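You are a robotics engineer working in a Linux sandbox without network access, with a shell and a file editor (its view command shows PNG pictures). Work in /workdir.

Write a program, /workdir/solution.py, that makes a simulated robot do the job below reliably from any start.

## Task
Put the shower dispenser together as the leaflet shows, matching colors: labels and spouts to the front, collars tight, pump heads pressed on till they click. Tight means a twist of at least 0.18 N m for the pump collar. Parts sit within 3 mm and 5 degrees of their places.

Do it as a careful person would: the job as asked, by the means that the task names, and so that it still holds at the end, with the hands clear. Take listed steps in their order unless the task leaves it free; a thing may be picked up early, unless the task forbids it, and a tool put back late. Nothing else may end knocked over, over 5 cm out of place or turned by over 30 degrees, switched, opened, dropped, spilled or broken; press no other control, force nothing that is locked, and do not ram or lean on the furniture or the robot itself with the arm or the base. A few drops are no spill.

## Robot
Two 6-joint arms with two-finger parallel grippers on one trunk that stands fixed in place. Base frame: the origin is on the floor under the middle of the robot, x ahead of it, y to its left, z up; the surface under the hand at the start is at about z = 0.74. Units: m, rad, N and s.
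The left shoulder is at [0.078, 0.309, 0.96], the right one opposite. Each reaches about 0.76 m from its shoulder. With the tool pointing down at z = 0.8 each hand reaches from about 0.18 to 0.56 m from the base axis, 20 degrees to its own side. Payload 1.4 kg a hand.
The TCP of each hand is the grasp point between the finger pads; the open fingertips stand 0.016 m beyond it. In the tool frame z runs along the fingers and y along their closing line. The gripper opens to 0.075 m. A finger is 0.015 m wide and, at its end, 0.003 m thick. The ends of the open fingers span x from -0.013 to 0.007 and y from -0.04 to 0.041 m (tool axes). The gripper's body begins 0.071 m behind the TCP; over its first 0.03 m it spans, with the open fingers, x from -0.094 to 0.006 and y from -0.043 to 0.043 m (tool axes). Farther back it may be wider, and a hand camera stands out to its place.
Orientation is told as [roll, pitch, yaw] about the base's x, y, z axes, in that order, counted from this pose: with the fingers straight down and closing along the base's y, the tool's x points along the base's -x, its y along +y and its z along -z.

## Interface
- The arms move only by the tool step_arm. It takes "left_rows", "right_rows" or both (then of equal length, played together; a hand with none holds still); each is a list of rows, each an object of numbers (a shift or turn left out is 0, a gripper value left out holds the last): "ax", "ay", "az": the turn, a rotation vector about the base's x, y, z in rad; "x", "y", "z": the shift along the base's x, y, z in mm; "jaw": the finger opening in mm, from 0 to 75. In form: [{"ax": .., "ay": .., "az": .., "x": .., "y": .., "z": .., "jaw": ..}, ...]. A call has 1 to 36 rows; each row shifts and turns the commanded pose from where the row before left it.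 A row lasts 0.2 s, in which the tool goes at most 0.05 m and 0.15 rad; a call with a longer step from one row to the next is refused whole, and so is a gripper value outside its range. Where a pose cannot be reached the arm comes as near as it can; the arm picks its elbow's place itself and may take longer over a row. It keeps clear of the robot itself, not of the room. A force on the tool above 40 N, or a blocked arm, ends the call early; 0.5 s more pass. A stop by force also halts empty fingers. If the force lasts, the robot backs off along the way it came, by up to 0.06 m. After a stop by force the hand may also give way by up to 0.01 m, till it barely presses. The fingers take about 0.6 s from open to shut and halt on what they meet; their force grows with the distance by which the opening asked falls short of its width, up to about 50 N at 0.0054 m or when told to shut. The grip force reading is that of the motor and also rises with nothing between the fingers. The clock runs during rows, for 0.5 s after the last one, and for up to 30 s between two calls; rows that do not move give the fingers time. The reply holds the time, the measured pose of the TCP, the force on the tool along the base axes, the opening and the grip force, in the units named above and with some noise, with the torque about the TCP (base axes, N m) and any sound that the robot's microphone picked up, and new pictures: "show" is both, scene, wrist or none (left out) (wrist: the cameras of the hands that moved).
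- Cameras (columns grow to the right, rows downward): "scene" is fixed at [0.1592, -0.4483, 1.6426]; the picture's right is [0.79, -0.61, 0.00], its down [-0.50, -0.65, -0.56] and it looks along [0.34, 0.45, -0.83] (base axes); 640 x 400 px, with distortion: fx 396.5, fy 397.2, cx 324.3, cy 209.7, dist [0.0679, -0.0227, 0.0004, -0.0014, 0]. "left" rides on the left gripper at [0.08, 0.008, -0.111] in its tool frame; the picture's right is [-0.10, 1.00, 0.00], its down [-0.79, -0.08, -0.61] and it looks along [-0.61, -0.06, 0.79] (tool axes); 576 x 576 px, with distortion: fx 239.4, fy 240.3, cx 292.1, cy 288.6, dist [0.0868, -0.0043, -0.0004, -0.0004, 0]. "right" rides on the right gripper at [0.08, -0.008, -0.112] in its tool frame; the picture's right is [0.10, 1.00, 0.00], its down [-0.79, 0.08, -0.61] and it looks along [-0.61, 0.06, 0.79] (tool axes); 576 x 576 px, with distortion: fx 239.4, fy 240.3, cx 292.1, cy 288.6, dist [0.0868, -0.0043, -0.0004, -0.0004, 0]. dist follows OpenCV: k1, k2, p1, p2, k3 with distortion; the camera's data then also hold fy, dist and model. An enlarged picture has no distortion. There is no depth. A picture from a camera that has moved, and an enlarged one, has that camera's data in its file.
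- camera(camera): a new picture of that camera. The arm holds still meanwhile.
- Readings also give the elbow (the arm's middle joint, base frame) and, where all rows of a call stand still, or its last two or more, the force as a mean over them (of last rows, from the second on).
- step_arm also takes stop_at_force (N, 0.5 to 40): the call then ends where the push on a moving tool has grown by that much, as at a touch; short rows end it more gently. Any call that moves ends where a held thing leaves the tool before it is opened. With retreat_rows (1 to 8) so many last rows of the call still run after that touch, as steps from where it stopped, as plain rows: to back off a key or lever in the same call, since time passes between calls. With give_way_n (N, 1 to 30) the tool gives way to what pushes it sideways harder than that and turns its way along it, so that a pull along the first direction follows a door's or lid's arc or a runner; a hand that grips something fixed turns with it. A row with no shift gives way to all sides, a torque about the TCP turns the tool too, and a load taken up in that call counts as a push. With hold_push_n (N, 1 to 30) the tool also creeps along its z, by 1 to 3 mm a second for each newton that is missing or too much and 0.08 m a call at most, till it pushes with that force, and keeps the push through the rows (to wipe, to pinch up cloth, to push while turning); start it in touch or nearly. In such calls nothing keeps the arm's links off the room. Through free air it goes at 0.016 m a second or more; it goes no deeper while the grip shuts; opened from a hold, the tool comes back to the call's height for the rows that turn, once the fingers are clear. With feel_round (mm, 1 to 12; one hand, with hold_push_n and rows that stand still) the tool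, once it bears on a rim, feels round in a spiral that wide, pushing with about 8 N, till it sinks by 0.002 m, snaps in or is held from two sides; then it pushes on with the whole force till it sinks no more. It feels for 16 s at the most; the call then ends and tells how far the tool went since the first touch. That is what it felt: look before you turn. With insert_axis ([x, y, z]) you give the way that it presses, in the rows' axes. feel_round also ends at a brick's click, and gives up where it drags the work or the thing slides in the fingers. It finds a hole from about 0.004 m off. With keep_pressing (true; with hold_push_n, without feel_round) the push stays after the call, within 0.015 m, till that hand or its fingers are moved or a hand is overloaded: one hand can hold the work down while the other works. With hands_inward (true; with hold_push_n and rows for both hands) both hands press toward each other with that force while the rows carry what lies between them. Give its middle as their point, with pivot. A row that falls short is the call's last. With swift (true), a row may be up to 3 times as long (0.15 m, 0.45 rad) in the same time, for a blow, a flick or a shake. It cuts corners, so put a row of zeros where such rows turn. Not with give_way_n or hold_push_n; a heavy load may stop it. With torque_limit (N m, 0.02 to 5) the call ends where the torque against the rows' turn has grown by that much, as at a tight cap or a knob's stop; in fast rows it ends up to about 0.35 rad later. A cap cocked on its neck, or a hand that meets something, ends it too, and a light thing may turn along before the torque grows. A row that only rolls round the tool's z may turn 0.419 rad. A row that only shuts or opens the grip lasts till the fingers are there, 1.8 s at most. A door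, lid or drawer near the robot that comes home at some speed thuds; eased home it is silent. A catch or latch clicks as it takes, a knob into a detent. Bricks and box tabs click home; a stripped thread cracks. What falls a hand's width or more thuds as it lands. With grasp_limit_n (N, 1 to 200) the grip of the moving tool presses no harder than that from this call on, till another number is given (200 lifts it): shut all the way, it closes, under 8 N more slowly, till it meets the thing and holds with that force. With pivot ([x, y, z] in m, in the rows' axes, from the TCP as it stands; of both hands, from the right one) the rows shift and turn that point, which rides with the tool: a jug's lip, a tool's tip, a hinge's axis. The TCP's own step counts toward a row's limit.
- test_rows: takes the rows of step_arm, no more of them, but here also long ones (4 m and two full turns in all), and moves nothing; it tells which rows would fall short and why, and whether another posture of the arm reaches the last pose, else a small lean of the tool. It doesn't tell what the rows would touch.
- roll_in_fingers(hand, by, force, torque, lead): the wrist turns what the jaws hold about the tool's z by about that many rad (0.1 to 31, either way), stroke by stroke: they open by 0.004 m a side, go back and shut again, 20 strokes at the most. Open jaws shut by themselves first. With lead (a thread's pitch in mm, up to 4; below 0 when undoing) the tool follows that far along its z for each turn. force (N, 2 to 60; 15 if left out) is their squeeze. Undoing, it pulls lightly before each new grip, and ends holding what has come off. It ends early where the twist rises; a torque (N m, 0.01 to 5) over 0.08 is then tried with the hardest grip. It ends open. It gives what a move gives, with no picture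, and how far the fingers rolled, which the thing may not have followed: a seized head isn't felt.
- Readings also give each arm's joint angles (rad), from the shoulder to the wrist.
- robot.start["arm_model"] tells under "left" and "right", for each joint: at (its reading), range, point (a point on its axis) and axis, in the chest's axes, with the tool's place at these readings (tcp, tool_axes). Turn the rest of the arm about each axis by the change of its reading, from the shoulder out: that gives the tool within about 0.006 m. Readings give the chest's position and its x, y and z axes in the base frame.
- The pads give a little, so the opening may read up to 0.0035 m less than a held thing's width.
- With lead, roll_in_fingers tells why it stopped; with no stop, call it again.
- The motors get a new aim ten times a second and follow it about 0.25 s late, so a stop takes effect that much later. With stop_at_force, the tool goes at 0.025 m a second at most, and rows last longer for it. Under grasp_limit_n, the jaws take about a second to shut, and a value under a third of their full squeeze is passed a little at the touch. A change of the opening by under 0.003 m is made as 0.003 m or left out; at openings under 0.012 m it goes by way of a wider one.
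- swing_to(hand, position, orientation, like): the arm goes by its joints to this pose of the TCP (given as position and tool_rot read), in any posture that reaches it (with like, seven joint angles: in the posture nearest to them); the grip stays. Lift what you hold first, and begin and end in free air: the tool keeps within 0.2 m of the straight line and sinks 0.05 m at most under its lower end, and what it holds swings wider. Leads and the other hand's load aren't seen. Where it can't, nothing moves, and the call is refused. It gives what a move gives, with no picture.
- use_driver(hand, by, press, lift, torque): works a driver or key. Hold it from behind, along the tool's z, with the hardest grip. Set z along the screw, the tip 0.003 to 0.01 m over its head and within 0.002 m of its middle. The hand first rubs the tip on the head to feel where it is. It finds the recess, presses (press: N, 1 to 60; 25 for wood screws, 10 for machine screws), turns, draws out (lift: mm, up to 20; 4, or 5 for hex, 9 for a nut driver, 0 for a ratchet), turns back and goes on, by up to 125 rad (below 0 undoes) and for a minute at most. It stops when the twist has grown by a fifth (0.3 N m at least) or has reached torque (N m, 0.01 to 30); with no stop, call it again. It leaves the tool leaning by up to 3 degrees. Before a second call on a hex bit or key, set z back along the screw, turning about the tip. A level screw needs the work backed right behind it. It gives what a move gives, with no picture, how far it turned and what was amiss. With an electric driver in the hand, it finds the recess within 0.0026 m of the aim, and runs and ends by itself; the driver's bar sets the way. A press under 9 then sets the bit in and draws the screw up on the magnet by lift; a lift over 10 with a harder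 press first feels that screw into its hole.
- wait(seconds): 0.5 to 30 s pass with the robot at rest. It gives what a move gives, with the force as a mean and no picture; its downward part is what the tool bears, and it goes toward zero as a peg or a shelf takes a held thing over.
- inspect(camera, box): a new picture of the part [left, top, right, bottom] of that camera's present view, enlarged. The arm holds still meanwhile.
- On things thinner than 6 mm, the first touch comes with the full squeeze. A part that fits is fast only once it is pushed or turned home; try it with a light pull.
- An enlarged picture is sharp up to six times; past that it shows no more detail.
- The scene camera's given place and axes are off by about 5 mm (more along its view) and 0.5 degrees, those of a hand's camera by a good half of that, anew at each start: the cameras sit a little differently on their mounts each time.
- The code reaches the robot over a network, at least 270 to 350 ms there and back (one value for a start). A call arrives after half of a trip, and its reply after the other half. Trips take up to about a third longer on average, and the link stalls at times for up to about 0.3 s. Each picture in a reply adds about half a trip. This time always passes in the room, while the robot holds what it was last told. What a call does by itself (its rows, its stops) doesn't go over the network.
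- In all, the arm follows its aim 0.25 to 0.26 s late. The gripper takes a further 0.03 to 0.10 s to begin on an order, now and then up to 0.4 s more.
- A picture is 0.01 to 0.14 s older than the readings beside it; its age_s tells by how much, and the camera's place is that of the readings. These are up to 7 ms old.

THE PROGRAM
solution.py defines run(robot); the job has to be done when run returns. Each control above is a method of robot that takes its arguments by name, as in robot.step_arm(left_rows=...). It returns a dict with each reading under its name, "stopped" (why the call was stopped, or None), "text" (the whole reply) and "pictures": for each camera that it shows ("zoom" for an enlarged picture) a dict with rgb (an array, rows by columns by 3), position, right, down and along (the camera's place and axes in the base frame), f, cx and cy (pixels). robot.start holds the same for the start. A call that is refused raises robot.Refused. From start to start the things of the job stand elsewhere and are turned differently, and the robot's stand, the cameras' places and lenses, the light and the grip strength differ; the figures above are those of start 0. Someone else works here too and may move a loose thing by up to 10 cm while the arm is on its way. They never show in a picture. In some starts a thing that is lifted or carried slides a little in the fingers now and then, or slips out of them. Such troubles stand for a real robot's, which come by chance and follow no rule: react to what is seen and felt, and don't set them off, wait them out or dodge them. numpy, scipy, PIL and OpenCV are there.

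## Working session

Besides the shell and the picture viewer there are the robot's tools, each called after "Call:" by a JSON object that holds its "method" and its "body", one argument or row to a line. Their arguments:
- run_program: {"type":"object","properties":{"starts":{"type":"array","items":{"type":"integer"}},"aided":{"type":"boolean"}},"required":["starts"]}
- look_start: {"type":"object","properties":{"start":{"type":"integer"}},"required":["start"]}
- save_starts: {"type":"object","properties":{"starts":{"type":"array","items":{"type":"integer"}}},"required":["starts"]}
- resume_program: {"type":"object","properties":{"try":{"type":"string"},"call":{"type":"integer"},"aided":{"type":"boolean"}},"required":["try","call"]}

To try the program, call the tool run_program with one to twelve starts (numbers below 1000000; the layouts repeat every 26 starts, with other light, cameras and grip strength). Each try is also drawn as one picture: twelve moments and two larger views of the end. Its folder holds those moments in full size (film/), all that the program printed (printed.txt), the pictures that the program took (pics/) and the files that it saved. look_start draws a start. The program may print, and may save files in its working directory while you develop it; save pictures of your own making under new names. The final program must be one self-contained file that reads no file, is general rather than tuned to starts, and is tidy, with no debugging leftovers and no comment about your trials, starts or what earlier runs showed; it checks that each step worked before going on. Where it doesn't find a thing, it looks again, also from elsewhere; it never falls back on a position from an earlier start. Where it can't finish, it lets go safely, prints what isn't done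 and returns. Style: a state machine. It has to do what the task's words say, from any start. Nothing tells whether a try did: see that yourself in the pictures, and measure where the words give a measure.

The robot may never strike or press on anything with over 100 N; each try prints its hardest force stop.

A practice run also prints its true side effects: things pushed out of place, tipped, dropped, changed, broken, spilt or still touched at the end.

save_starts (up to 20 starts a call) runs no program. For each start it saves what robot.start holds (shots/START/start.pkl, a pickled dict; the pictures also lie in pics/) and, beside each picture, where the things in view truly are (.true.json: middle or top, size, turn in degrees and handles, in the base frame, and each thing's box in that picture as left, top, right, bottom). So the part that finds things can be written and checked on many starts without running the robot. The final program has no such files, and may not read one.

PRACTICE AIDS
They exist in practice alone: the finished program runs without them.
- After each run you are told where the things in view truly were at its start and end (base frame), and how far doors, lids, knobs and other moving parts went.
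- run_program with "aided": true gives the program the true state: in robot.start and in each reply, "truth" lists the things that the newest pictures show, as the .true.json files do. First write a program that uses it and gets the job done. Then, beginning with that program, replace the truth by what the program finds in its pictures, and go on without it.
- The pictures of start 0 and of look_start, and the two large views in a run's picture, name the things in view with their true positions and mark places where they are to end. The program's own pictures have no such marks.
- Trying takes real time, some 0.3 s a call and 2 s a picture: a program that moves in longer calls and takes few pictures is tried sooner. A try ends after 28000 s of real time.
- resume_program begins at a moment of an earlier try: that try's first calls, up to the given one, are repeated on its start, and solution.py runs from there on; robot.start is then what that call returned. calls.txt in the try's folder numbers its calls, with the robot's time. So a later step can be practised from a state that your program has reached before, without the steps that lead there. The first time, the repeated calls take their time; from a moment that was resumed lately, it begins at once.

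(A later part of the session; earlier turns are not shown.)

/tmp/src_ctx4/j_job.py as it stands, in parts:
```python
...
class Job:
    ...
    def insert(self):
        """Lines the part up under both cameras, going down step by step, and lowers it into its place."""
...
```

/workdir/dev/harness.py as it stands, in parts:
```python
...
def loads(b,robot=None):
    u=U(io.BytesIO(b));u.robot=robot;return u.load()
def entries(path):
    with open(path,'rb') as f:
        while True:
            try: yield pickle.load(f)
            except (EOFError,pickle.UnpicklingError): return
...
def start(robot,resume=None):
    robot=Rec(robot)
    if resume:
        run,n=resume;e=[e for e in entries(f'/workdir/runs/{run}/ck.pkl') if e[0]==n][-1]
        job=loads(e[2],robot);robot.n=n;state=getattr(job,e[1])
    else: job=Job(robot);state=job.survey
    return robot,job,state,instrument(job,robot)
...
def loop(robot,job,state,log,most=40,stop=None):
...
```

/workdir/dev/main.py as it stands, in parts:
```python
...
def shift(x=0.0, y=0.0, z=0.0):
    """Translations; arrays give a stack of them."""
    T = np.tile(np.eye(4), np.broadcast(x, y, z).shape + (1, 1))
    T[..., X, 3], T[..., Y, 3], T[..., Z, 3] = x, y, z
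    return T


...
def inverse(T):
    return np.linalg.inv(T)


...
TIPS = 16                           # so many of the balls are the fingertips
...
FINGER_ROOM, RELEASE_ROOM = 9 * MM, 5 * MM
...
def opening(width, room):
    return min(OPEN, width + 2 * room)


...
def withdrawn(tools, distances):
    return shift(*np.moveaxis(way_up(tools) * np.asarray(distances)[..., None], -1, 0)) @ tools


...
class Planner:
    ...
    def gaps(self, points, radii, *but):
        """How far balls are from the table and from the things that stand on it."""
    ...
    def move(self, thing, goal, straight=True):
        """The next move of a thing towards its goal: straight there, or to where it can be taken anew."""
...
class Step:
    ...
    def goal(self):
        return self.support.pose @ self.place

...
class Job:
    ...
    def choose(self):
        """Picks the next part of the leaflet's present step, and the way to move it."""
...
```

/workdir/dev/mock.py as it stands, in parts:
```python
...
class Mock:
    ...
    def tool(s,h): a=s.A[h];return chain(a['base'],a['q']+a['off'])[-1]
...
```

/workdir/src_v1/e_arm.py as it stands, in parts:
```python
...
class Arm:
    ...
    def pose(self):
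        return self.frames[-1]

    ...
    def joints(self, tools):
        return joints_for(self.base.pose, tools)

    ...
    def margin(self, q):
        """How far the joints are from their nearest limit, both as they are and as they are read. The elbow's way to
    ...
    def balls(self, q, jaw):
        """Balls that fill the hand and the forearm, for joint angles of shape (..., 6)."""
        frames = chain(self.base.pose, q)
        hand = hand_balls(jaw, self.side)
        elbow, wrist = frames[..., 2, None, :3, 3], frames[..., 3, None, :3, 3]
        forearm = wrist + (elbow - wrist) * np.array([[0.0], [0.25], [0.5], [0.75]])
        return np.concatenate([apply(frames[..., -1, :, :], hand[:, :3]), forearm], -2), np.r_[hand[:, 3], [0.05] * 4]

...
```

```bash
cd /workdir; cat src/i_driver.py; cat src/b_shapes.py
```

```text
# ------------------------------------------------------------------------------------------- moving and looking

ROW_KEYS = ('x', 'y', 'z', 'ax', 'ay', 'az')
MOST_ROWS, ROW_SHIFT, ROW_TURN = 36, 0.049, 0.147
SCATTER = np.array([0.15, 0.3, 0.3, 0.25, 0.22, 0.2]) * DEG
JOINT_SETS = np.arange(64)[:, None] >> np.arange(6) & 1


class Trouble(Exception):
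    """Something did not go as planned; the job takes stock and tries again."""


class Driver:
    """Sends the arms along paths of joint angles, and takes the pictures."""

    def __init__(self, robot, world, planner):
        self.robot, self.world, self.planner = robot, world, planner
        self.reply = robot.start

    def note(self, reply, arm, paused=False):
        self.reply = reply
        for each in self.world.arms:
            each.take_reading(each.read_pose(reply), moved=each is arm)
            each.resting = each.read_pose(reply) if paused or each is not arm else None
            each.width = reply[each.name + '_gripper_width']

    def send(self, arm, commands, jaw=None, **options):
        """Plays joint commands as rows. Where a row falls short, it backs off so that both arms are free again."""
        path = np.vstack([arm.command, within_limits(commands)])
        for _ in range(3):
            path = resample(path, np.maximum(np.ceil(rows_for(chain(arm.mount, path)[:, -1])), 1))
        while len(path) > 1:
            part, path = path[:MOST_ROWS + 1], path[MOST_ROWS:]
            tools = chain(arm.mount, part)[:, -1]
            steps = np.c_[np.diff(tools[:, :3, 3], axis=0) / MM, rotvec(tools[1:] @ inverse(tools[:-1]))]
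            rows = [dict(zip(ROW_KEYS, step)) for step in steps.tolist()]
            if jaw is not None:
                rows[0]['jaw'], arm.jaw = float(jaw / MM), jaw
            reply = self.robot.step_arm(**{arm.name + '_rows': rows}, **options)
            stop = reply['stopped'] or next((key for key in reply if 'out of reach' in key), None)
            arm.command = joints_for(arm.mount, arm.read_pose(reply)) if stop else part[-1]
            self.note(reply, arm, paused=np.abs(steps[-2:]).max() < 1e-6)
            if stop:
                back_off, arm.adrift = not (arm.adrift or reply['stopped']), True
                if back_off:
                    self.send(arm, part[np.argmin(length(part - arm.command))::-1][:4])
                raise Trouble(f'the {arm.name} arm was stopped: {stop}')

    def follow(self, arm, path, jaw=None, pause=0):
        """Takes the links along a path that starts where they are, and gives them some rows to come to rest."""
        commands = arm.commands(path)
        self.send(arm, np.vstack([commands] + [commands[-1]] * pause), jaw)

    def travel(self, arm, goal, jaw=None):
        """Goes to some joint angles, slower where there is little room. Tells whether there was a free way."""
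        corners = self.planner.route(arm, goal)
        if corners is None:
            return False
        q = resample(corners, np.abs(np.diff(corners, axis=0)).max(1) / 0.04 + 0.01)
        pace = 0.35 + 0.55 * ramp(self.planner.room(arm, q), 0.01, 0.05)
        pace[[0, -1]] = 0.15
        path = resample(q, rows_for(arm.tools(q)) * 2 / (pace[1:] + pace[:-1]) + 1e-3)
        self.follow(arm, path, jaw)
        if arm.adrift:
            self.ease(arm)
        else:
            arm.learn_friction(path)
        return True

    def ease(self, arm):
        """Sets the command anew to where the arm is, after a stop or a push have left it known only roughly. If the
        robot refuses, that is made up for after the next free move."""
        command = within_limits(arm.link)
        T = chain(arm.mount, command)[-1]
        angles = Rotation.from_matrix((T @ inverse(DOWN))[:3, :3]).as_euler('xyz')
        try:
            reply = self.robot.swing_to(hand=arm.name, position=T[:3, 3].tolist(), orientation=angles.tolist())
        except self.robot.Refused:
            return
        arm.command, arm.adrift = command, False
        self.note(reply, arm)

    def relax(self, arm):
        """Takes back what the commands lead by, so that the arm presses no more."""
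        self.follow(arm, np.array([arm.q, arm.q]))

    def line(self, arm, tools, pace=0.012):
        """The path along straight lines through some tool poses, with so many metres to a row."""
        path, T = [arm.q], arm.pose
        for goal in tools:
            step = twist_of(inverse(T) @ goal)
            rows = int(max(length(step[:3]), 0.2 * length(step[3:])) / pace) + 1
            path += [arm.joints(T @ motion(step * k / rows)) for k in range(1, rows + 1)]
            T = goal
        if arm.margin(np.array(path[1:])).min() < -1.5 * DEG:
            raise Trouble(f'out of the reach of the {arm.name} arm')

    def glide(self, arm, *tools, pace=0.012, jaw=None):
        self.follow(arm, self.line(arm, tools, pace), jaw)

    def nudge(self, arm, tool, points, upright=0.25):
        """A small move that takes points of the tool's frame to where a pose has them; their height counts less.
        Each joint that moves stops a little beside its aim, so it uses as few of them as will do."""
        twists, here = joint_twists(arm.frames), apply(arm.pose, points)
        weights = np.array([1, 1, upright]) / len(points) ** 0.5
        shifts = ((twists[:3].T[:, None] + np.cross(twists[3:].T[:, None], here)) * weights).reshape(6, -1)
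        J = np.vstack([shifts.T, 0.04 * twists[3:], np.diag(0.012 + 0.04 * length(shifts))])
        misses = (apply(tool, points) - here) * weights
        wanted = np.r_[misses.ravel(), 0.04 * rotvec(tool @ inverse(arm.pose)), np.zeros(6)]
        steps = np.linalg.pinv(J * JOINT_SETS[:, None]) @ wanted
        cost = length(steps @ J.T - wanted) ** 2 + JOINT_SETS @ (SCATTER * length(J.T)) ** 2
        step = steps[1 + np.argmin(cost[1:])]
        path = np.linspace(arm.q, arm.q + step, 2 + int(np.abs(step).max() / DEG))
        self.follow(arm, path, pause=2)

    def settle(self, arm, tool, point, tolerance):
        """Brings the tool to a pose, till a point of the tool's frame is there."""
        for k in range(5):
            miss = (arm.pose - tool) @ np.r_[point, 1]
            if max(length(miss[:2]), 0.6 * abs(miss[Z])) < tolerance * (1 + 0.1 * k):
                break
            if length(miss) > 0.007:
                self.glide(arm, tool)
            else:
                self.nudge(arm, tool, np.array([point]), 0.6)

    def bear(self, arm, path, force, point):
        """Takes the links along a path while the tool presses down at a point."""
        give = [arm.give_under(q, np.array([0.0, 0.0, -force]), point) for q in path[1:]]
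        self.send(arm, arm.commands(path)[1 - len(path):] + give)

    def push(self, arm, q, force, point):
        """Presses straight down at a point, with the links near some joint angles. Tells whether a click was heard."""
        give = arm.give_under(q, np.array([0.0, 0.0, -force]), point)
        way = unit((arm.tools(q + give) - arm.tools(q))[:3, 3])
        arm.adrift = True
        self.send(arm, arm.commands(np.array([arm.q, q]))[-1:] + give, hold_push_n=force, insert_axis=way.tolist())
        return any(sound in str(self.reply.get('heard')) for sound in ('snap', 'click'))

    def rise(self, arm):
        """Lifts a hand, till it has room or can go no higher."""
        heights = np.arange(0, 0.15, 0.01)
        q = arm.joints(shift(z=heights) @ arm.pose if arm.held else withdrawn(arm.pose, heights))
        roomy = self.planner.gaps(*self.planner.body(arm, q)).min(-1) > 0.018
        enough = roomy[:-1] | (arm.margin(q[1:]) < -DEG)
        top = np.argmax(np.r_[enough, True])
        if top:
            self.follow(arm, np.vstack([arm.q, q[1:top + 1]]))

    def set_jaw(self, arm, jaw, **options):
        self.send(arm, arm.command[None], jaw, **options)

    def picture(self, arm, points, border=0.0):
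        """A picture from a hand's camera, enlarged to some points with a border round them."""
        P = apply(inverse(arm.camera.pose), points)
        uv = np.clip(arm.lens.project(P), 0, arm.lens.size)
        pixels = 4 + border * arm.lens.f[0] / max(np.median(P[:, Z]), 0.05)
        half = np.clip(np.ptp(uv, axis=0).max() / 2 + pixels, 48, arm.lens.size.min() / 2)
        middle = np.clip((uv.min(0) + uv.max(0)) / 2, half, arm.lens.size - half)
        box = np.r_[middle - half, middle + half].round().astype(int).tolist()
        picture = Picture(self.robot.inspect(camera=arm.name, box=box)['pictures']['zoom'], arm.camera)
        arm.take_view(picture.read)
        return picture


def rows_for(tools):
    """How many rows it takes at the least to get a tool from pose to pose."""
    return np.maximum(length(np.diff(tools[:, :3, 3], axis=0)) / ROW_SHIFT,
                      length(rotvec(tools[1:] @ inverse(tools[:-1]))) / ROW_TURN)

# -------------------------------------------------------------------------------------------------------- shapes

def ring(x0, x1, y0, y1, z, r=0.0, steps=4):
    """The counter-clockwise outline of a level rectangle with corners of radius r."""
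    a = np.linspace(0, np.pi / 2, steps if r else 1) + np.arange(4)[:, None] * np.pi / 2
    x = np.array([[x1 - r], [x0 + r], [x0 + r], [x1 - r]]) + r * np.cos(a)
    y = np.array([[y1 - r], [y1 - r], [y0 + r], [y0 + r]]) + r * np.sin(a)
    return np.c_[x.ravel(), y.ravel(), np.full(a.size, z)]


def centred(x, y, z, r=0.0):
    return ring(-x, x, -y, y, z, r)


def lathe(*profile, y=0.0, steps=28):
    a = np.arange(steps) * 2 * np.pi / steps
    return [np.c_[max(r, 0.01) * np.cos(a), y + max(r, 0.01) * np.sin(a), np.full(steps, z)] for r, z in profile]


def closed(*rings):
    first, last = (0.999 * r.mean(0) + 0.001 * r for r in (rings[0], rings[-1]))
    return [first, *rings, last]


def block(x0, x1, y0, y1, z0, z1, r=0.0):
    return closed(ring(x0, x1, y0, y1, z0, r), ring(x0, x1, y0, y1, z1, r))


class Shape:
    """A surface made of lofts, each a list of equally long rings. Solids give edges and take up room, details
    give only edges, and fillers only hide what is behind them."""

    def __init__(self, solids, details=(), fillers=()):
        ends, normals, triangles = [], [], []
        for k, loft in enumerate([*solids, *details, *fillers]):
            V = np.array(loft, float) * MM
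            W = np.roll(V, -1, 1)
            N = unit(np.cross(W[1:] - V[:-1], V[1:] - W[:-1]))
            triangles += [np.stack([V[:-1], W[:-1], W[1:]], 2), np.stack([V[:-1], W[1:], V[1:]], 2)]
            if k < len(solids) + len(details):
                ends += [np.stack([V[1:-1], W[1:-1]], 2), np.stack([V[:-1], V[1:]], 2)]
                normals += [np.stack([N[:-1], N[1:]], 2), np.stack([np.roll(N, 1, 1), N], 2)]
        self.ends = np.vstack([e.reshape(-1, 2, 3) for e in ends])
        self.normals = np.vstack([n.reshape(-1, 2, 3) for n in normals])
        self.sharp = (self.normals[:, 0] * self.normals[:, 1]).sum(1) < 0.5
        t = np.vstack([t.reshape(-1, 3, 3) for t in triangles])
        self.triangles = t[length(np.cross(t[:, 1] - t[:, 0], t[:, 2] - t[:, 0])) > 2e-7]
        self.pieces = [np.vstack(loft) * MM for loft in solids]
        low, high = (np.array([f(piece, 0) for piece in self.pieces]) for f in (np.min, np.max))
        self.middles, self.halves = (low + high) / 2, (high - low) / 2
        diagonal = np.array([np.abs(p - m)[:, :2].sum(1).max() for p, m in zip(self.pieces, self.middles)])
        self.corners = np.minimum((self.halves[:, :2].sum(1) - diagonal) / (2 - 2 ** 0.5), self.halves[:, :2].min(1))
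        self.centre = (low.min(0) + high.max(0)) / 2
        self.radius = length(np.vstack(self.pieces) - self.centre).max()
        grids = [np.meshgrid(*[np.linspace(a, b, int((b - a) / 0.03) + 2) for a, b in zip(*box)])
                 for box in zip(low, high)]
        self.points = np.vstack([np.stack(g, -1).reshape(-1, 3) for g in grids])

    def distance(self, points):
        """How far points of the shape's frame are from its solids; negative inside."""
        d = np.abs(points[..., None, :] - self.middles) - self.halves
        x, y = d[..., X] + self.corners, d[..., Y] + self.corners
        side = np.hypot(np.maximum(x, 0), np.maximum(y, 0)) + np.minimum(np.maximum(x, y), 0) - self.corners
        return (np.hypot(np.maximum(side, 0), np.maximum(d[..., Z], 0))
                + np.minimum(np.maximum(side, d[..., Z]), 0)).min(-1)


PITCH, SOCKET_X, FLOOR, BLOCK_TOP = 68.0, 25.5, 8.0, 36.0
SHOULDER, NECK_TOP, FLANGE, STEM_TOP = 106.3, 129.0, 108.0, 144.0
SOCKETS = (-PITCH, 0.0, PITCH)


def holder_shape():
    half, top = 26.7, BLOCK_TOP
    solids = [[centred(61.5, 106, 0, 4), centred(62.5, 107, 0, 4), centred(62.5, 107, FLOOR, 4)],
              [ring(-12.5, 61.5, -104, 104, FLOOR, 4), ring(-11.5, 62.5, -107, 107, FLOOR, 4),
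               ring(-11.5, 62.5, -107, 107, top, 4), ring(-10.5, 61.5, -106, 106, top, 4)],
              block(-62.5, -55.2, -107, 107, FLOOR, 13), block(-55.2, -11.5, 97.3, 107, FLOOR, 13.7),
              block(-55.2, -11.5, -107, -97.3, FLOOR, 13.7)]
    sockets = [[ring(SOCKET_X - h, SOCKET_X + h, y - h, y + h, z, 2)
                for h, z in ((half + 1, top), (half, top), (half, FLOOR), (half - 1, FLOOR))] for y in SOCKETS]
    walls = [(-106, -PITCH - 27.2), (27.2 - PITCH, -27.2), (27.2, PITCH - 27.2), (PITCH + 27.2, 106)]
    fillers = [block(-61.5, 61.5, -106, 106, 0, FLOOR - 0.1), block(-10.5, SOCKET_X - 27.2, -106, 106, 1, top - 0.1),
               block(SOCKET_X + 27.2, 61.5, -106, 106, 1, top - 0.1)]
    return Shape(solids, sockets, fillers + [block(-10.5, 61.5, a, b, 1, top - 0.1) for a, b in walls])


def bottle_shape():
    body = closed(*[centred(h, h, z, r) for h, z, r in ((24.5, 0, 3.3), (25.6, 0.4, 4), (26, 1.5, 4.3), (26, 103, 4.3),
                                                        (25.2, 105.3, 4), (23.5, SHOULDER, 3.3))])
    neck = lathe((12, SHOULDER), (12, 118), (12.4, 119.5), (12.4, 127), (11.4, NECK_TOP), (8.4, NECK_TOP), (8.4, 107))
    return Shape([body, neck])


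def pump_shape():
    return Shape([lathe((0, 0), (1.3, 0), (2.45, 2.5), (2.45, 67), steps=12),
                  lathe((2.45, 67), (7.05, 77), (7.05, FLANGE)),
                  lathe((7.05, FLANGE), (11.45, FLANGE), (11.45, 111), (7, 111)),
                  lathe((7, 111), (7, 123), (6, 125), (4, 125)),
                  lathe((4, 125), (4, 142), (3, STEM_TOP), (0, STEM_TOP), steps=20)])


def head_shape():
    body = lathe((0, 0), (11, 0), (11, 12), (12.4, 16), (12.4, 21.5), (11.95, 22.55), (10.9, 23), (0, 23))
    spout = closed(*[ring(k - 3.95, 3.95 - k, 15.4 + k, 22.2 - k, x, 1.7 - k)[:, [2, 0, 1]]
                     for x, k in ((-46, 1.4), (-45.4, 0.45), (-44.3, 0), (-11.5, 0))])
    return Shape([body, spout])


def trough_shape():
    shape = Shape([closed(centred(19, 94, 0, 3), centred(20.5, 95.5, 1.5, 4.5), centred(20.5, 95.5, 15, 4.5),
                          centred(18.5, 93.5, 15, 3), centred(18.5, 93.5, 2, 3))])
    shape.sharp[:] = False
    return shape


def yoke_shape():
    plate = [centred(21, 99, 0), centred(22, 100, 0), centred(22, 100, 6), centred(21, 99, 6)]
    holes = [lathe((14.6, 6), (13.6, 6), (13.6, 0), (14.6, 0), y=y) for y in SOCKETS]
    bars = [(-99.5, -PITCH - 14), (14 - PITCH, -14), (14, PITCH - 14), (PITCH + 14, 99.5)]
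    fillers = [block(-21.5, 21.5, a, b, 0.1, 5.9) for a, b in bars]
    return Shape([plate], holes, fillers + [block(a, a + 7.5, -99.5, 99.5, 0.1, 5.9) for a in (-21.5, 14)])


def rack_shape():
    return Shape([block(-20, 20, -90, 90, 111, 119), block(-20, 20, 80, 90, 0, 111), block(-20, 20, -90, -80, 0, 111)])


def collar_shape():
    return Shape([lathe((12.6, 15), (12.6, 0), (15.4, 0), (15.7, 0.6), (15.7, 18), (7.5, 18), (7.5, 15), (12.6, 15))])


@lru_cache(maxsize=64)
def hand_shape(jaw):
    """The fingers at an opening in mm, and the gripper's body, in the tool's frame."""
    h = jaw / 2
    cuts = ((-61, -91.3, 5.2, 3, 33), (-31.1, -48.1, 5.2, 2.3, 15.8), (-11, -28.9, 5.2, 0.7, 7.7),
            (11.9, -9.3, 7.4, 0, 1.9), (14.9, -4.5, 4.9, 0, 2))
    shape = Shape([closed(*[ring(a, b, h + inner, h + outer, z) for z, a, b, inner, outer in cuts]),
                   closed(*[ring(a, b, -h - outer, -h - inner, z) for z, a, b, inner, outer in cuts])],
                  fillers=[block(-94, 8, -38 - h, 38 + h, -100, -57), block(-75, -13, -31, 31, -200, -100)])
    shape.sharp[:] = False
    return shape


FINGER_BALLS = np.array([(x, y, z, r) for xs, y, z, r in (
    ((3.5, -2), 1, 13.5, 2.5), ((3.5, -5, -12), 2, 4, 3), ((2.5, -10, -22), 4, -8, 4), ((0, -16, -32), 7, -22, 6.5),
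    ((-3, -25, -48), 11, -38, 10), ((-9, -33, -56, -78), 17, -58, 16)) for x in xs]) * MM
BODY_BALLS = np.array([(x, y, -82, 17) for x in (-9, -44, -79) for y in (-28, 0, 28)] + [
    (-44, 0, -110, 33), (-44, 0, -140, 33), (-44, 0, -166, 45), (20, 2, -118, 7), (55, 5, -120, 7),
    (88, 8.5, -122.5, 17)]) * MM
TIPS = 16                           # so many of the balls are the fingertips


def hand_balls(jaw, side):
    """Balls (x, y, z, radius) that fill a hand, from the fingertips back."""
    finger = FINGER_BALLS + [0, jaw / 2, 0, 0]
    return np.vstack([np.stack([finger, finger * [1, -1, 1, 1]], 1).reshape(-1, 4), BODY_BALLS * [1, side, 1, 1]])
```

```bash
cd /workdir; cat > solution.py <<'EOF'
import sys;sys.path.insert(0,'/workdir/dev')
from harness import *
def run(robot):
    robot,job,state,log=start(robot,('023_start79',784))
    job.searches=0
    loop(robot,job,state,log,most=job.troubles+6,stop=lambda job,state: log.t>1750)
EOF
python3 - <<'EOF'
import sys;sys.path.insert(0,'/workdir/dev')
from harness import *
e=[e for e in entries('/workdir/runs/023_start79/ck.pkl') if e[0]==784][-1]
job=loads(e[2],None);print(e[1],job.troubles,vars(job).keys(),vars(job.planner).keys(),[(b.name,b.label) for b in job.world.bottles]);print(job.choose())
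print(job.move)
EOF
```

```text
approach 6 dict_keys(['world', 'planner', 'driver', 'stages', 'step', 'move', 'origin', 'rims', 'turns', 'misses', 'setbacks', 'troubles', 'searches']) dict_keys(['world', 'berth']) [('teal bottle', array([57.  , -1.  ,  0.  , -3.28])), ('purple bottle', array([28., -8., -1.,  0.])), ('orange bottle', array([49., -9., -8., -8.]))]
<bound method Job.approach of <main.Job object at 0x7fb3d02681a0>>
Move(arm=<main.Arm object at 0x7fb3b78cd7f0>, grip=array([[ 0.  ,  1.  , -0.  ,  0.  ],
       [ 0.38, -0.  , -0.92,  0.01],
       [-0.92,  0.  , -0.38,  0.01],
       [ 0.  ,  0.  ,  0.  ,  1.  ]]), width=np.float64(0.022), target=array([[ 1.  ,  0.04,  0.01,  0.52],
       [-0.04,  1.  , -0.01, -0.02],
       [-0.01,  0.01,  1.  ,  0.91],
       [ 0.  ,  0.  ,  0.  ,  1.  ]]), final=True, worth=np.float64(2.504023200808681))
```

Call:
{"method": "resume_program", "body": {
  "try": "023_start79",
  "call": 784,
  "aided": true
}}

```text
start 79: the program ran to its end; ended at 1578 s after 178 calls; force stops 0; side effects: none; picture: runs/026_start79/film.png
truly, at the start (base frame, m): square shampoo bottle middle [0.462, 0.283, 0.812], turned -26.0 degrees; dip tube pump middle [0.608, -0.23, 0.831], turned -90.0 degrees; square conditioner bottle middle [0.566, 0.26, 0.812], turned 179.0 degrees; dip tube pump middle [0.608, -0.28, 0.831], turned -90.0 degrees; square body wash bottle middle [0.762, 0.257, 0.766], turned 85.0 degrees; dip tube pump middle [0.608, -0.33, 0.831], turned -90.0 degrees; bamboo neck yoke middle [0.403, -0.275, 0.763], turned -90.0 degrees; long drip trough middle [0.409, 0.008, 0.755], turned -73.0 degrees; pump collar middle [0.522, -0.222, 0.757], turned 148.0 degrees; teal pump head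 middle [0.382, 0.296, 0.759], turned -75.0 degrees; pump collar middle [0.503, -0.275, 0.757], turned -90.0 degrees; purple pump head middle [0.382, 0.151, 0.759], turned -110.0 degrees; pump collar middle [0.503, -0.34, 0.757], turned -90.0 degrees; orange pump head middle [0.42, 0.215, 0.759], turned 77.0 degrees
truly, at the end (base frame, m): square shampoo bottle middle [0.538, 0.049, 0.82], turned -90.0 degrees; dip tube pump middle [0.537, 0.05, 0.849], turned -44.0 degrees; square conditioner bottle middle [0.537, -0.018, 0.82], turned -92.0 degrees; dip tube pump middle [0.537, -0.019, 0.849], turned -67.0 degrees; square body wash bottle middle [0.537, -0.086, 0.82], turned -90.0 degrees; dip tube pump middle [0.537, -0.086, 0.849], turned -68.0 degrees; bamboo neck yoke middle [0.538, -0.017, 0.864], turned -91.0 degrees; long drip trough middle [0.48, -0.019, 0.763], turned 90.0 degrees; pump collar middle [0.538, 0.049, 0.881], turned 100.0 degrees; teal pump head middle [0.521, 0.05, 0.92], turned -91.0 degrees; pump collar middle [0.537, -0.018, 0.881], turned -92.0 degrees; purple pump head middle [0.384, 0.242, 0.757], turned 124.0 degrees; pump collar middle [0.537, -0.086, 0.881], turned -87.0 degrees; orange pump head middle [0.521, -0.085, 0.92], turned -94.0 degrees
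804 choose no grip reaches the purple head
901 choose no grip reaches the purple head
953 grasp the purple head is not in the hand as it should be
Not done: purple head.
```

```bash
cd /workdir; cp dev/main.py solution.py; grep -n "==\|TROUBLE\|search\|miss" runs/026_start79/log.txt | cut -c1-170 | head -150; cat dev/sheet.py
```

```text
1:784 1295 == approach purple head left lean 54 head -60  cpu 1
3:787 1295 == grasp purple head left lean 21 head -87  cpu 2
7:797 1312 == carry purple head left lean 22 head -87  cpu 2
8:798 1325 == put_down purple head left lean 20 head 59 STAGE cpu 5
10:800 1327 == release purple head left lean 20 head 60 STAGE cpu 5
11:800 1327   miss 2.1 h 0.8 [-2.39 -2.27]
12:803 1332 == verify purple head left lean 21 head 60 STAGE cpu 5
14:804 1332 == choose purple head left lean 21 head 60 STAGE cpu 5
15:804 1332 TROUBLE no grip reaches the purple head
16:804 1332 == recover purple head  cpu 5
17:804 1332 == choose purple head  cpu 5
20:806 1332    search purple head True [0.38 0.24 0.76]
21:806 1332 == choose purple head  cpu 6
22:806 1332 == approach purple head left lean 21 head -20  cpu 6
24:808 1332 == grasp purple head left lean 19 head 61  cpu 7
28:818 1351 == carry purple head left lean 21 head 61  cpu 7
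29:819 1359 == put_down purple head left lean 17 head 61 STAGE cpu 10
31:821 1362 == release purple head left lean 17 head 62 STAGE cpu 10
32:821 1362   miss 1.1 h -0.0 [-1.31 -0.93]
33:824 1366 == verify purple head left lean 17 head 62 STAGE cpu 10
35:825 1366 == choose purple head left lean 18 head 62 STAGE cpu 10
36:825 1366 == approach purple head left lean 18 head 62 STAGE cpu 13
38:827 1366 == grasp purple head left lean 11 head 61 STAGE cpu 13
44:837 1380 == carry purple head left lean 11 head 62 STAGE cpu 13
45:838 1388 == put_down purple head left lean 11 head 61 STAGE cpu 16
49:840 1391 == release purple head left lean 11 head 61 STAGE cpu 16
50:840 1391   miss 1.6 h -0.5 [-1.78 -1.28]
51:843 1395 == verify purple head left lean 11 head 61 STAGE cpu 16
53:844 1395 == choose purple head left lean 11 head 61 STAGE cpu 16
54:844 1395 == approach purple head left lean 11 head 61 STAGE cpu 19
56:846 1395 == grasp purple head left lean 11 head 63 STAGE cpu 19
60:856 1408 == carry purple head left lean 12 head 64 STAGE cpu 19
61:857 1416 == put_down purple head left lean 11 head 61 STAGE cpu 22
63:859 1419 == release purple head left lean 11 head 61 STAGE cpu 22
64:859 1419   miss 1.2 h 0.5 [ 0.85 -1.56]
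65:862 1424 == verify purple head left lean 12 head 62 STAGE cpu 22
67:863 1424 == choose purple head left lean 12 head 62 STAGE cpu 22
68:863 1424 == approach purple head left lean 12 head 62 STAGE cpu 25
70:865 1424 == grasp purple head left lean 11 head 63 STAGE cpu 25
74:875 1437 == carry purple head left lean 11 head 63 STAGE cpu 25
75:876 1445 == put_down purple head left lean 13 head 62 STAGE cpu 28
79:878 1448 == release purple head left lean 12 head 61 STAGE cpu 28
80:878 1448   miss 3.0 h -1.4 [-2.51  0.89]
81:881 1452 == verify purple head left lean 13 head 61 STAGE cpu 28
83:882 1452 == choose purple head left lean 13 head 61 STAGE cpu 28
84:882 1452 == approach purple head left lean 13 head 61  cpu 28
86:884 1452 == grasp purple head left lean 21 head 61  cpu 29
90:894 1465 == carry purple head left lean 22 head 62  cpu 29
91:895 1473 == put_down purple head left lean 21 head 60 STAGE cpu 32
93:897 1475 == release purple head left lean 21 head 60 STAGE cpu 32
94:897 1475   miss 1.1 h 1.0 [-0.66 -2.85]
95:900 1480 == verify purple head left lean 21 head 60 STAGE cpu 32
97:901 1480 == choose purple head left lean 21 head 60 STAGE cpu 32
98:901 1480 TROUBLE no grip reaches the purple head
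99:901 1480 == recover purple head  cpu 32
100:901 1480 == choose purple head  cpu 32
103:903 1480    search purple head True [0.38 0.24 0.76]
104:903 1480 == choose purple head  cpu 33
105:903 1480 == approach purple head left lean 21 head -20 STAGE cpu 35
107:905 1480 == grasp purple head left lean 11 head 61 STAGE cpu 36
111:915 1501 == carry purple head left lean 11 head 62 STAGE cpu 36
112:916 1509 == put_down purple head left lean 10 head 61 STAGE cpu 39
114:918 1511 == release purple head left lean 10 head 61 STAGE cpu 39
115:918 1511   miss 1.3 h -0.6 [-1.01  1.06]
116:921 1516 == verify purple head left lean 10 head 61 STAGE cpu 39
118:922 1516 == choose purple head left lean 10 head 61 STAGE cpu 39
119:922 1516 == approach purple head left lean 10 head 61  cpu 39
121:924 1516 == grasp purple head left lean 20 head 62  cpu 39
125:934 1528 == carry purple head left lean 21 head 62  cpu 40
126:935 1536 == put_down purple head left lean 23 head 59 STAGE cpu 42
128:937 1538 == release purple head left lean 23 head 60 STAGE cpu 42
129:937 1538   miss 1.3 h 1.3 [-0.04 -0.99]
130:940 1543 == verify purple head left lean 23 head 60 STAGE cpu 42
132:941 1543 == choose purple head left lean 23 head 60 STAGE cpu 43
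133:941 1543 == approach purple head left lean 23 head 60 STAGE cpu 45
135:943 1543 == grasp purple head left lean 12 head 62 STAGE cpu 45
141:953 1557 TROUBLE the purple head is not in the hand as it should be
142:953 1557 == recover purple head left lean 11 head 63 STAGE cpu 46
143:953 1557 == choose purple head left lean 11 head 63 STAGE cpu 46
144:953 1557 == carry purple head left lean 11 head 63 STAGE cpu 46
145:954 1564 == put_down purple head left lean 12 head 61 STAGE cpu 48
149:956 1567 == release purple head left lean 12 head 61 STAGE cpu 48
150:956 1567   miss 1.0 h -0.7 [-0.81 -0.44]
151:959 1571 == verify purple head left lean 12 head 61 STAGE cpu 48
153:960 1571 == choose purple head left lean 12 head 61 STAGE cpu 48
154:960 1571 == finish purple head left lean 12 head 61 STAGE cpu 48
155:962 1578 == report purple head left lean 13 head 0 STAGE cpu 48
import sys,glob,os
from PIL import Image,ImageDraw
d,a,b=sys.argv[1],int(sys.argv[2]),int(sys.argv[3]);S=int(sys.argv[4]) if len(sys.argv)>4 else 300;C=1800//S
ps=[p for p in sorted(glob.glob(f'/workdir/runs/{d}/pics/*_zoom.png'),key=lambda p:int(os.path.basename(p).split('_')[0])) if a<=int(os.path.basename(p).split('_')[0])<=b]
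im=Image.new('RGB',(S*C,S*((len(ps)+C-1)//C)))
for i,p in enumerate(ps):
    x=Image.open(p).convert('RGB').resize((S,S)).rotate(180);ImageDraw.Draw(x).text((4,4),os.path.basename(p)[:3],fill='yellow');im.paste(x,(i%C*S,i//C*S))
im.save('/workdir/v/sheet.png')
```

```bash
cd /workdir; cat > /tmp/h1.py <<'EOF'
import sys;sys.path.insert(0,'/workdir/dev')
from harness import *
E=list(entries('/workdir/runs/026_start79/ck.pkl'))
def why(job,arm,thing,tool,width):
    p=job.planner;rise=thing.kind.entry
    tools=tool[None]
    q=arm.joints(np.concatenate([shift(z=np.array([0.0,0.3,0.65,1.0])*max(rise,.03))@tools[:,None],withdrawn(tools[:,None],[.015,.03])],1))
    gap=p.gaps(*arm.balls(q,opening(width,RELEASE_ROOM)),thing).min(1)[0]
    print('   margin',np.degrees(arm.margin(q)),'tips %.1f rest %.1f (%d)'%(gap[:TIPS].min()*1e3,gap[TIPS:].min()*1e3,TIPS+gap[TIPS:].argmin()),'lean %.0f'%np.degrees(np.arccos(-tool[2,2])),'q',np.degrees(q[0,0]))
for n,name,b in E:
    if name=='carry' or (name=='choose' and n in (804,825)):
        job=loads(b,None);t=job.step.thing
        print(n,name,'tilt %.0f'%np.degrees(t.tilt),'up in head frame',t.pose[2,:3],t.centre,'setbacks',job.setbacks,job.step.failures)
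        if name=='carry':
            arm=job.move.arm;g=inverse(t.local);print('   grip',g[:3,3]*1e3,g[:3,1],g[:3,2],'planned',job.move.grip[:3,3]*1e3,job.move.grip[:3,2],job.move.final)
            why(job,arm,t,job.step.goal@g,arm.width);why(job,arm,t,job.step.goal@job.move.grip,arm.width)
EOF
time python3 /tmp/h1.py; python3 dev/sheet.py 026_start79 784 830; sed -n 1,60p src/e_arm.py
```

```text
797 carry tilt 88 up in head frame [0.19 0.98 0.04] [0.42 0.15 0.8 ] setbacks 0 1
   grip [-0.17 15.49  5.51] [1.   0.02 0.02] [ 0.03 -0.94 -0.34] planned [0.   5.54 7.3 ] [-0.   -0.92 -0.38] True
   margin [[25.13 25.13 25.13 24.85 25.13 25.  ]] tips 7.4 rest -4.7 (29) lean 69 q [-19.06  52.6   64.44  22.87 -62.87 -46.53]
   margin [[19.03 17.49 15.56 13.49 16.31 13.3 ]] tips 8.7 rest 2.7 (29) lean 67 q [-20.41  56.11  55.21  32.97 -61.14 -49.53]
804 choose tilt 85 up in head frame [0.19 0.98 0.09] [0.38 0.24 0.75] setbacks 0 2
804 choose tilt 85 up in head frame [0.19 0.98 0.09] [0.38 0.24 0.75] setbacks 1 3
818 carry tilt 91 up in head frame [ 0.18  0.98 -0.02] [0.38 0.24 0.8 ] setbacks 0 3
   grip [-0.2  15.14  2.93] [ 1.    0.02 -0.01] [ 0.01 -0.96 -0.28] planned [0.   5.54 7.3 ] [-0.   -0.92 -0.38] True
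   margin [[21.63 21.62 21.62 21.62 21.62 21.61]] tips 6.8 rest -9.8 (29) lean 73 q [-18.21  52.51  68.14  15.53 -66.38 -42.12]
   margin [[20.29 18.74 16.8  14.72 17.55 14.53]] tips 8.5 rest 2.7 (29) lean 67 q [-20.26  55.5   56.38  32.37 -61.09 -49.44]
825 choose tilt 85 up in head frame [0.18 0.98 0.09] [0.38 0.24 0.76] setbacks 0 4
837 carry tilt 86 up in head frame [0.19 0.98 0.08] [0.38 0.24 0.8 ] setbacks 0 4
   grip [ 0.76 13.35  2.27] [ 1.   -0.01 -0.  ] [-0.01 -0.99 -0.12] planned [0.   5.95 5.78] [-0.   -0.99 -0.13] False
   margin [[14.29 14.28 14.28 14.28 14.28 14.27]] tips 6.4 rest -19.3 (29) lean 82 q [-16.97  53.53  76.77 -11.79 -73.72 -26.34]
   margin [[15.71 15.7  15.7  15.7  15.7  15.69]] tips 9.8 rest -12.8 (29) lean 82 q [-17.87  53.02  76.83 -12.21 -72.3  -25.45]
856 carry tilt 88 up in head frame [0.2  0.98 0.04] [0.37 0.24 0.8 ] setbacks 0 5
   grip [-0.37 10.47  0.31] [ 1.   -0.   -0.01] [-0.   -0.99 -0.11] planned [0.   5.95 5.78] [-0.   -0.99 -0.13] False
   margin [[14.36 14.36 14.36 14.35 14.35 14.33]] tips 6.3 rest -16.9 (29) lean 83 q [-17.21  53.86  78.4  -17.53 -73.64 -21.97]
   margin [[15.7  15.7  15.7  15.69 15.69 15.68]] tips 9.8 rest -12.8 (29) lean 82 q [-17.87  53.04  76.82 -12.22 -72.3  -25.45]
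875 carry tilt 84 up in head frame [0.18 0.98 0.1 ] [0.37 0.24 0.8 ] setbacks 0 6
   grip [-1.13 11.95  3.3 ] [ 1.    0.02 -0.02] [ 0.01 -0.99 -0.15] planned [0.   5.95 5.78] [-0.   -0.99 -0.13] False
   margin [[16.33 16.32 16.32 16.31 16.31 16.29]] tips 6.3 rest -16.4 (29) lean 81 q [-17.41  52.33  77.53  -9.96 -71.68 -26.33]
   margin [[15.7  15.7  15.69 15.69 15.69 15.68]] tips 9.9 rest -12.8 (29) lean 82 q [-17.87  53.04  76.81 -12.22 -72.3  -25.45]
894 carry tilt 88 up in head frame [0.16 0.99 0.03] [0.38 0.24 0.8 ] setbacks 0 7
   grip [-0.29 14.69  3.6 ] [1.   0.04 0.02] [ 0.04 -0.94 -0.34] planned [0.   5.54 7.3 ] [-0.   -0.92 -0.38] True
   margin [[25.82 25.81 25.81 25.81 25.82 25.81]] tips 6.6 rest -6.8 (29) lean 70 q [-19.06  51.24  67.92  18.83 -62.19 -44.53]
   margin [[20.25 18.7  16.76 14.68 17.51 14.49]] tips 8.7 rest 2.7 (29) lean 67 q [-20.26  55.52  56.38  32.37 -61.1  -49.44]
915 carry tilt 87 up in head frame [0.21 0.98 0.04] [0.38 0.24 0.8 ] setbacks 0 9
   grip [-0.08 11.66  2.84] [ 1.   -0.02 -0.01] [-0.02 -1.   -0.09] planned [0.   5.95 5.78] [-0.   -0.99 -0.13] False
   margin [[12.9  12.9  12.89 12.89 12.89 12.87]] tips 7.0 rest -18.4 (29) lean 84 q [-16.83  54.25  78.27 -19.47 -75.1  -20.59]
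   margin [[15.69 15.69 15.68 15.68 15.68 15.67]] tips 9.8 rest -12.8 (29) lean 82 q [-17.81  52.94  77.05 -12.33 -72.32 -25.44]
934 carry tilt 86 up in head frame [0.15 0.99 0.07] [0.37 0.24 0.8 ] setbacks 0 10
   grip [-1.   14.88  5.06] [1.   0.05 0.02] [ 0.05 -0.93 -0.36] planned [0.   5.54 7.3 ] [-0.   -0.92 -0.38] True
   margin [[27.47 27.46 27.46 27.46 27.47 27.46]] tips 7.1 rest -3.7 (29) lean 68 q [-19.34  50.95  66.83  21.86 -60.54 -45.63]
   margin [[20.57 19.02 17.08 15.   17.83 14.81]] tips 8.5 rest 2.7 (29) lean 67 q [-20.19  55.36  56.7   32.24 -61.11 -49.45]
953 carry tilt 85 up in head frame [0.19 0.98 0.09] [0.38 0.24 0.8 ] setbacks 1 12
   grip [ 0.07 11.6   2.96] [ 1.   -0.01 -0.01] [-0.01 -0.99 -0.15] planned [0.   5.95 5.78] [-0.   -0.99 -0.13] False
   margin [[15.29 15.29 15.28 15.28 15.28 15.27]] tips 7.0 rest -17.1 (29) lean 81 q [-17.28  53.15  75.37  -6.31 -72.71 -29.49]
   margin [[15.69 15.69 15.68 15.68 15.68 15.67]] tips 9.7 rest -12.8 (29) lean 82 q [-17.8   52.94  77.06 -12.34 -72.32 -25.44]
# ------------------------------------------------------------------------------------------------------ the arms

STIFFNESS = np.array([80.0, 80.0, 80.0, 10.0, 10.0, 10.0])
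PLAY = np.array([0.17, 0.0, 0.0, 0.17, 0.2, 0.22]) * DEG
SAG = np.array([0.0, 0.007, 0.0, 0.0, 0.0, 0.0])
HAND_WEIGHT, HAND_CENTRE = np.array([0.0, 0.0, -8.0]), np.array([-0.035, 0.0, -0.11])
OPEN = 75 * MM


class Arm:
    """One arm. Its angles q are those of the links; the commands lead them by what friction takes."""

    def __init__(self, belief, name, start):
        self.name, self.side = name, SIDES[name]
        self.mount = shift(0.06, 0.3 * self.side, 0.96)
        self.base = Frame(belief, Room, self.mount, spread(8, 0.6))
        self.offset = JointErrors(belief, np.array([0.5, 0.5, 0.5, 2.8, 2.2, 2.8]) * DEG)
        self.posture = JointErrors(belief, np.array([0.12, 0.25, 0.25, 0.4, 0.3, 0.25]) * DEG)
        self.wander = JointErrors(belief, np.array([0.08, 0.12, 0.1, 0.15, 0.15, 0.15]) * DEG)
        self.lead = np.array([[-0.47, -0.85, -0.85, -0.7, -0.65, -0.6], [0.47, 0.8, 0.5, 0.9, 0.75, 0.7]]) * DEG
        self.command = self.link = joints_for(self.mount, self.read_pose(start))
        self.jaw = self.width = start[name + '_gripper_width']
        self.held, self.adrift, self.resting = None, False, None
        self.lens = Lens(start['pictures'][name])
        self.eye = inverse(self.read_pose(start)) @ Picture(start['pictures'][name], None).read
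        self.camera = Frame(belief, self, self.eye, spread(3.2, 0.25))
        self.solved = (None, None)

    def read_pose(self, reply):
        R = Rotation.from_euler('xyz', reply[self.name + '_tool_rot']).as_matrix()
        return pose(R, reply[self.name + '_position']) @ DOWN

    @property
    def errors(self):
        return self.offset.value + self.posture.value + self.wander.value + SAG * self.link

    @property
    def q(self):
        return self.link + self.errors

    @property
    def frames(self):
        key = self.q.tobytes() + self.base.local.tobytes()
        if key != self.solved[0]:
            self.solved = key, chain(self.base.pose, self.q)
        return self.solved[1]

    @property
    def pose(self):
        return self.frames[-1]

    def jacobian(self):
        J = self.base.jacobian()
        J[:, self.offset.slot] = J[:, self.posture.slot] = J[:, self.wander.slot] = joint_twists(self.frames)
        return J

    def joints(self, tools):
        return joints_for(self.base.pose, tools)

    def tools(self, q):
real	0m0.746s
user	0m0.733s
sys	0m0.118s
Traceback (most recent call last):
AttributeError: '_idat' object has no attribute 'fileno'

During handling of the above exception, another exception occurred:

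Traceback (most recent call last):
  File "/workdir/dev/sheet.py", line 8, in <module>
    im.save('/workdir/v/sheet.png')
    ~~~~~~~^^^^^^^^^^^^^^^^^^^^^^^^
ValueError: cannot write empty image
```

View /workdir/v/sheet.png

```bash
cd /workdir; for d in runs/02[3-6]_*; do echo $d $(stat -c '%w | %y' $d | sed 's/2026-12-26//g; s/\.[0-9]* +0000//g') $(ls -l --time-style=+%T $d/printed.txt $d/film.png $d/calls.txt 2>/dev/null | awk '{print $6}') $(wc -l < $d/calls.txt) $(ls -lrt --time-style=+%T $d/pics 2>/dev/null | sed -n '2p;$p' | awk '{print $6}'); done; python3 - <<'EOF'
import sys;sys.path.insert(0,'/workdir/dev')
from harness import *
for r in('026_start79','023_start79','023_start112'):
    t={}
    for n,name,kw,rep,_ in entries(f'/workdir/runs/{r}/rec.pkl'):
        t.setdefault(name,[]).append(rep.get('real',0))
    print(r,{k:(len(v),round(sum(v))) for k,v in t.items()})
EOF
grep -n settle runs/026_start79/log.txt | head; ls runs/026_start79 runs/026_start79/pics | head -20
```

```text
runs/023_start112 06:05:51 | 07:14:56 00:00:00 00:00:00 06:54:39 655 00:00:00 00:00:00
runs/023_start55 06:06:11 | 07:19:03 00:00:00 00:00:00 07:08:38 841 00:00:00 00:00:00
runs/023_start57 06:05:16 | 06:28:49 00:00:00 00:00:00 06:17:54 220 00:00:00 00:00:00
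runs/023_start61 06:05:33 | 07:12:07 00:00:00 00:00:00 06:51:14 667 00:00:00 00:00:00
runs/023_start64 06:05:01 | 06:48:42 00:00:00 00:00:00 06:34:11 375 00:00:00 00:00:00
runs/023_start79 06:06:58 | 07:18:22 00:00:00 00:00:00 07:07:04 890 00:00:00 00:00:00
runs/024_start21 07:45:39 | 08:20:58 00:00:00 00:00:00 08:14:30 629 00:00:00 00:00:00
runs/024_start22 07:45:40 | 08:27:53 00:00:00 00:00:00 08:17:42 712 00:00:00 00:00:00
runs/024_start23 07:46:00 | 08:30:42 00:00:00 00:00:00 08:23:37 725 00:00:00 00:00:00
runs/024_start24 07:46:36 | 08:22:01 00:00:00 00:00:00 08:14:45 629 00:00:00 00:00:00
runs/024_start25 07:45:53 | 08:19:20 00:00:00 00:00:00 08:13:31 595 00:00:00 00:00:00
runs/025_start1044 08:43:49 | 09:28:59 00:00:00 00:00:00 09:19:47 649 00:00:00 00:00:00
runs/025_start1050 08:44:41 | 09:31:35 00:00:00 00:00:00 09:22:42 640 00:00:00 00:00:00
runs/025_start1052 08:43:55 | 09:35:37 00:00:00 00:00:00 09:32:43 666 00:00:00 00:00:00
runs/025_start1053 08:43:56 | 09:35:04 00:00:00 00:00:00 09:33:51 793 00:00:00 00:00:00
runs/025_start1054 08:43:54 | 09:32:28 00:00:00 00:00:00 09:23:47 651 00:00:00 00:00:00
runs/025_start1055 08:45:12 | 09:33:30 00:00:00 00:00:00 09:27:29 746 00:00:00 00:00:00
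runs/026_start79 09:56:10 | 10:43:34 00:00:00 00:00:00 10:27:48 962 00:00:00 00:00:00
026_start79 {'start': (1, 0), 'step_arm': (131, 319), 'inspect': (47, 46)}
023_start79 {'start': (1, 0), 'inspect': (331, 568), 'step_arm': (556, 2889), 'swing_to': (3, 13)}
023_start112 {'start': (1, 0), 'inspect': (233, 431), 'step_arm': (419, 2379), 'swing_to': (3, 15)}
5:794 1312   settle 5 calls [ 1.49  0.14 12.01]
26:815 1351   settle 5 calls [ 2.09 -3.91  9.6 ]
40:834 1380   settle 5 calls [-0.38 -3.5   7.65]
58:853 1408   settle 5 calls [ 0.24 -3.93  6.68]
72:872 1437   settle 5 calls [ 1.01 -4.24  6.74]
88:891 1465   settle 5 calls [ 0.97 -3.26  9.04]
109:912 1501   settle 5 calls [ 0.19 -2.36  7.14]
123:931 1528   settle 5 calls [ 0.94 -2.76  9.26]
137:950 1557   settle 5 calls [-1.13 -4.    5.77]
runs/026_start79:
calls.txt
ck.pkl
film
film.png
log.txt
ov.pkl
pics
printed.txt
rec.pkl
solution.py

runs/026_start79/pics:
1001_zoom.json
1001_zoom.png
1006_zoom.json
1006_zoom.png
1008_zoom.json
1008_zoom.png
1010_zoom.json
```

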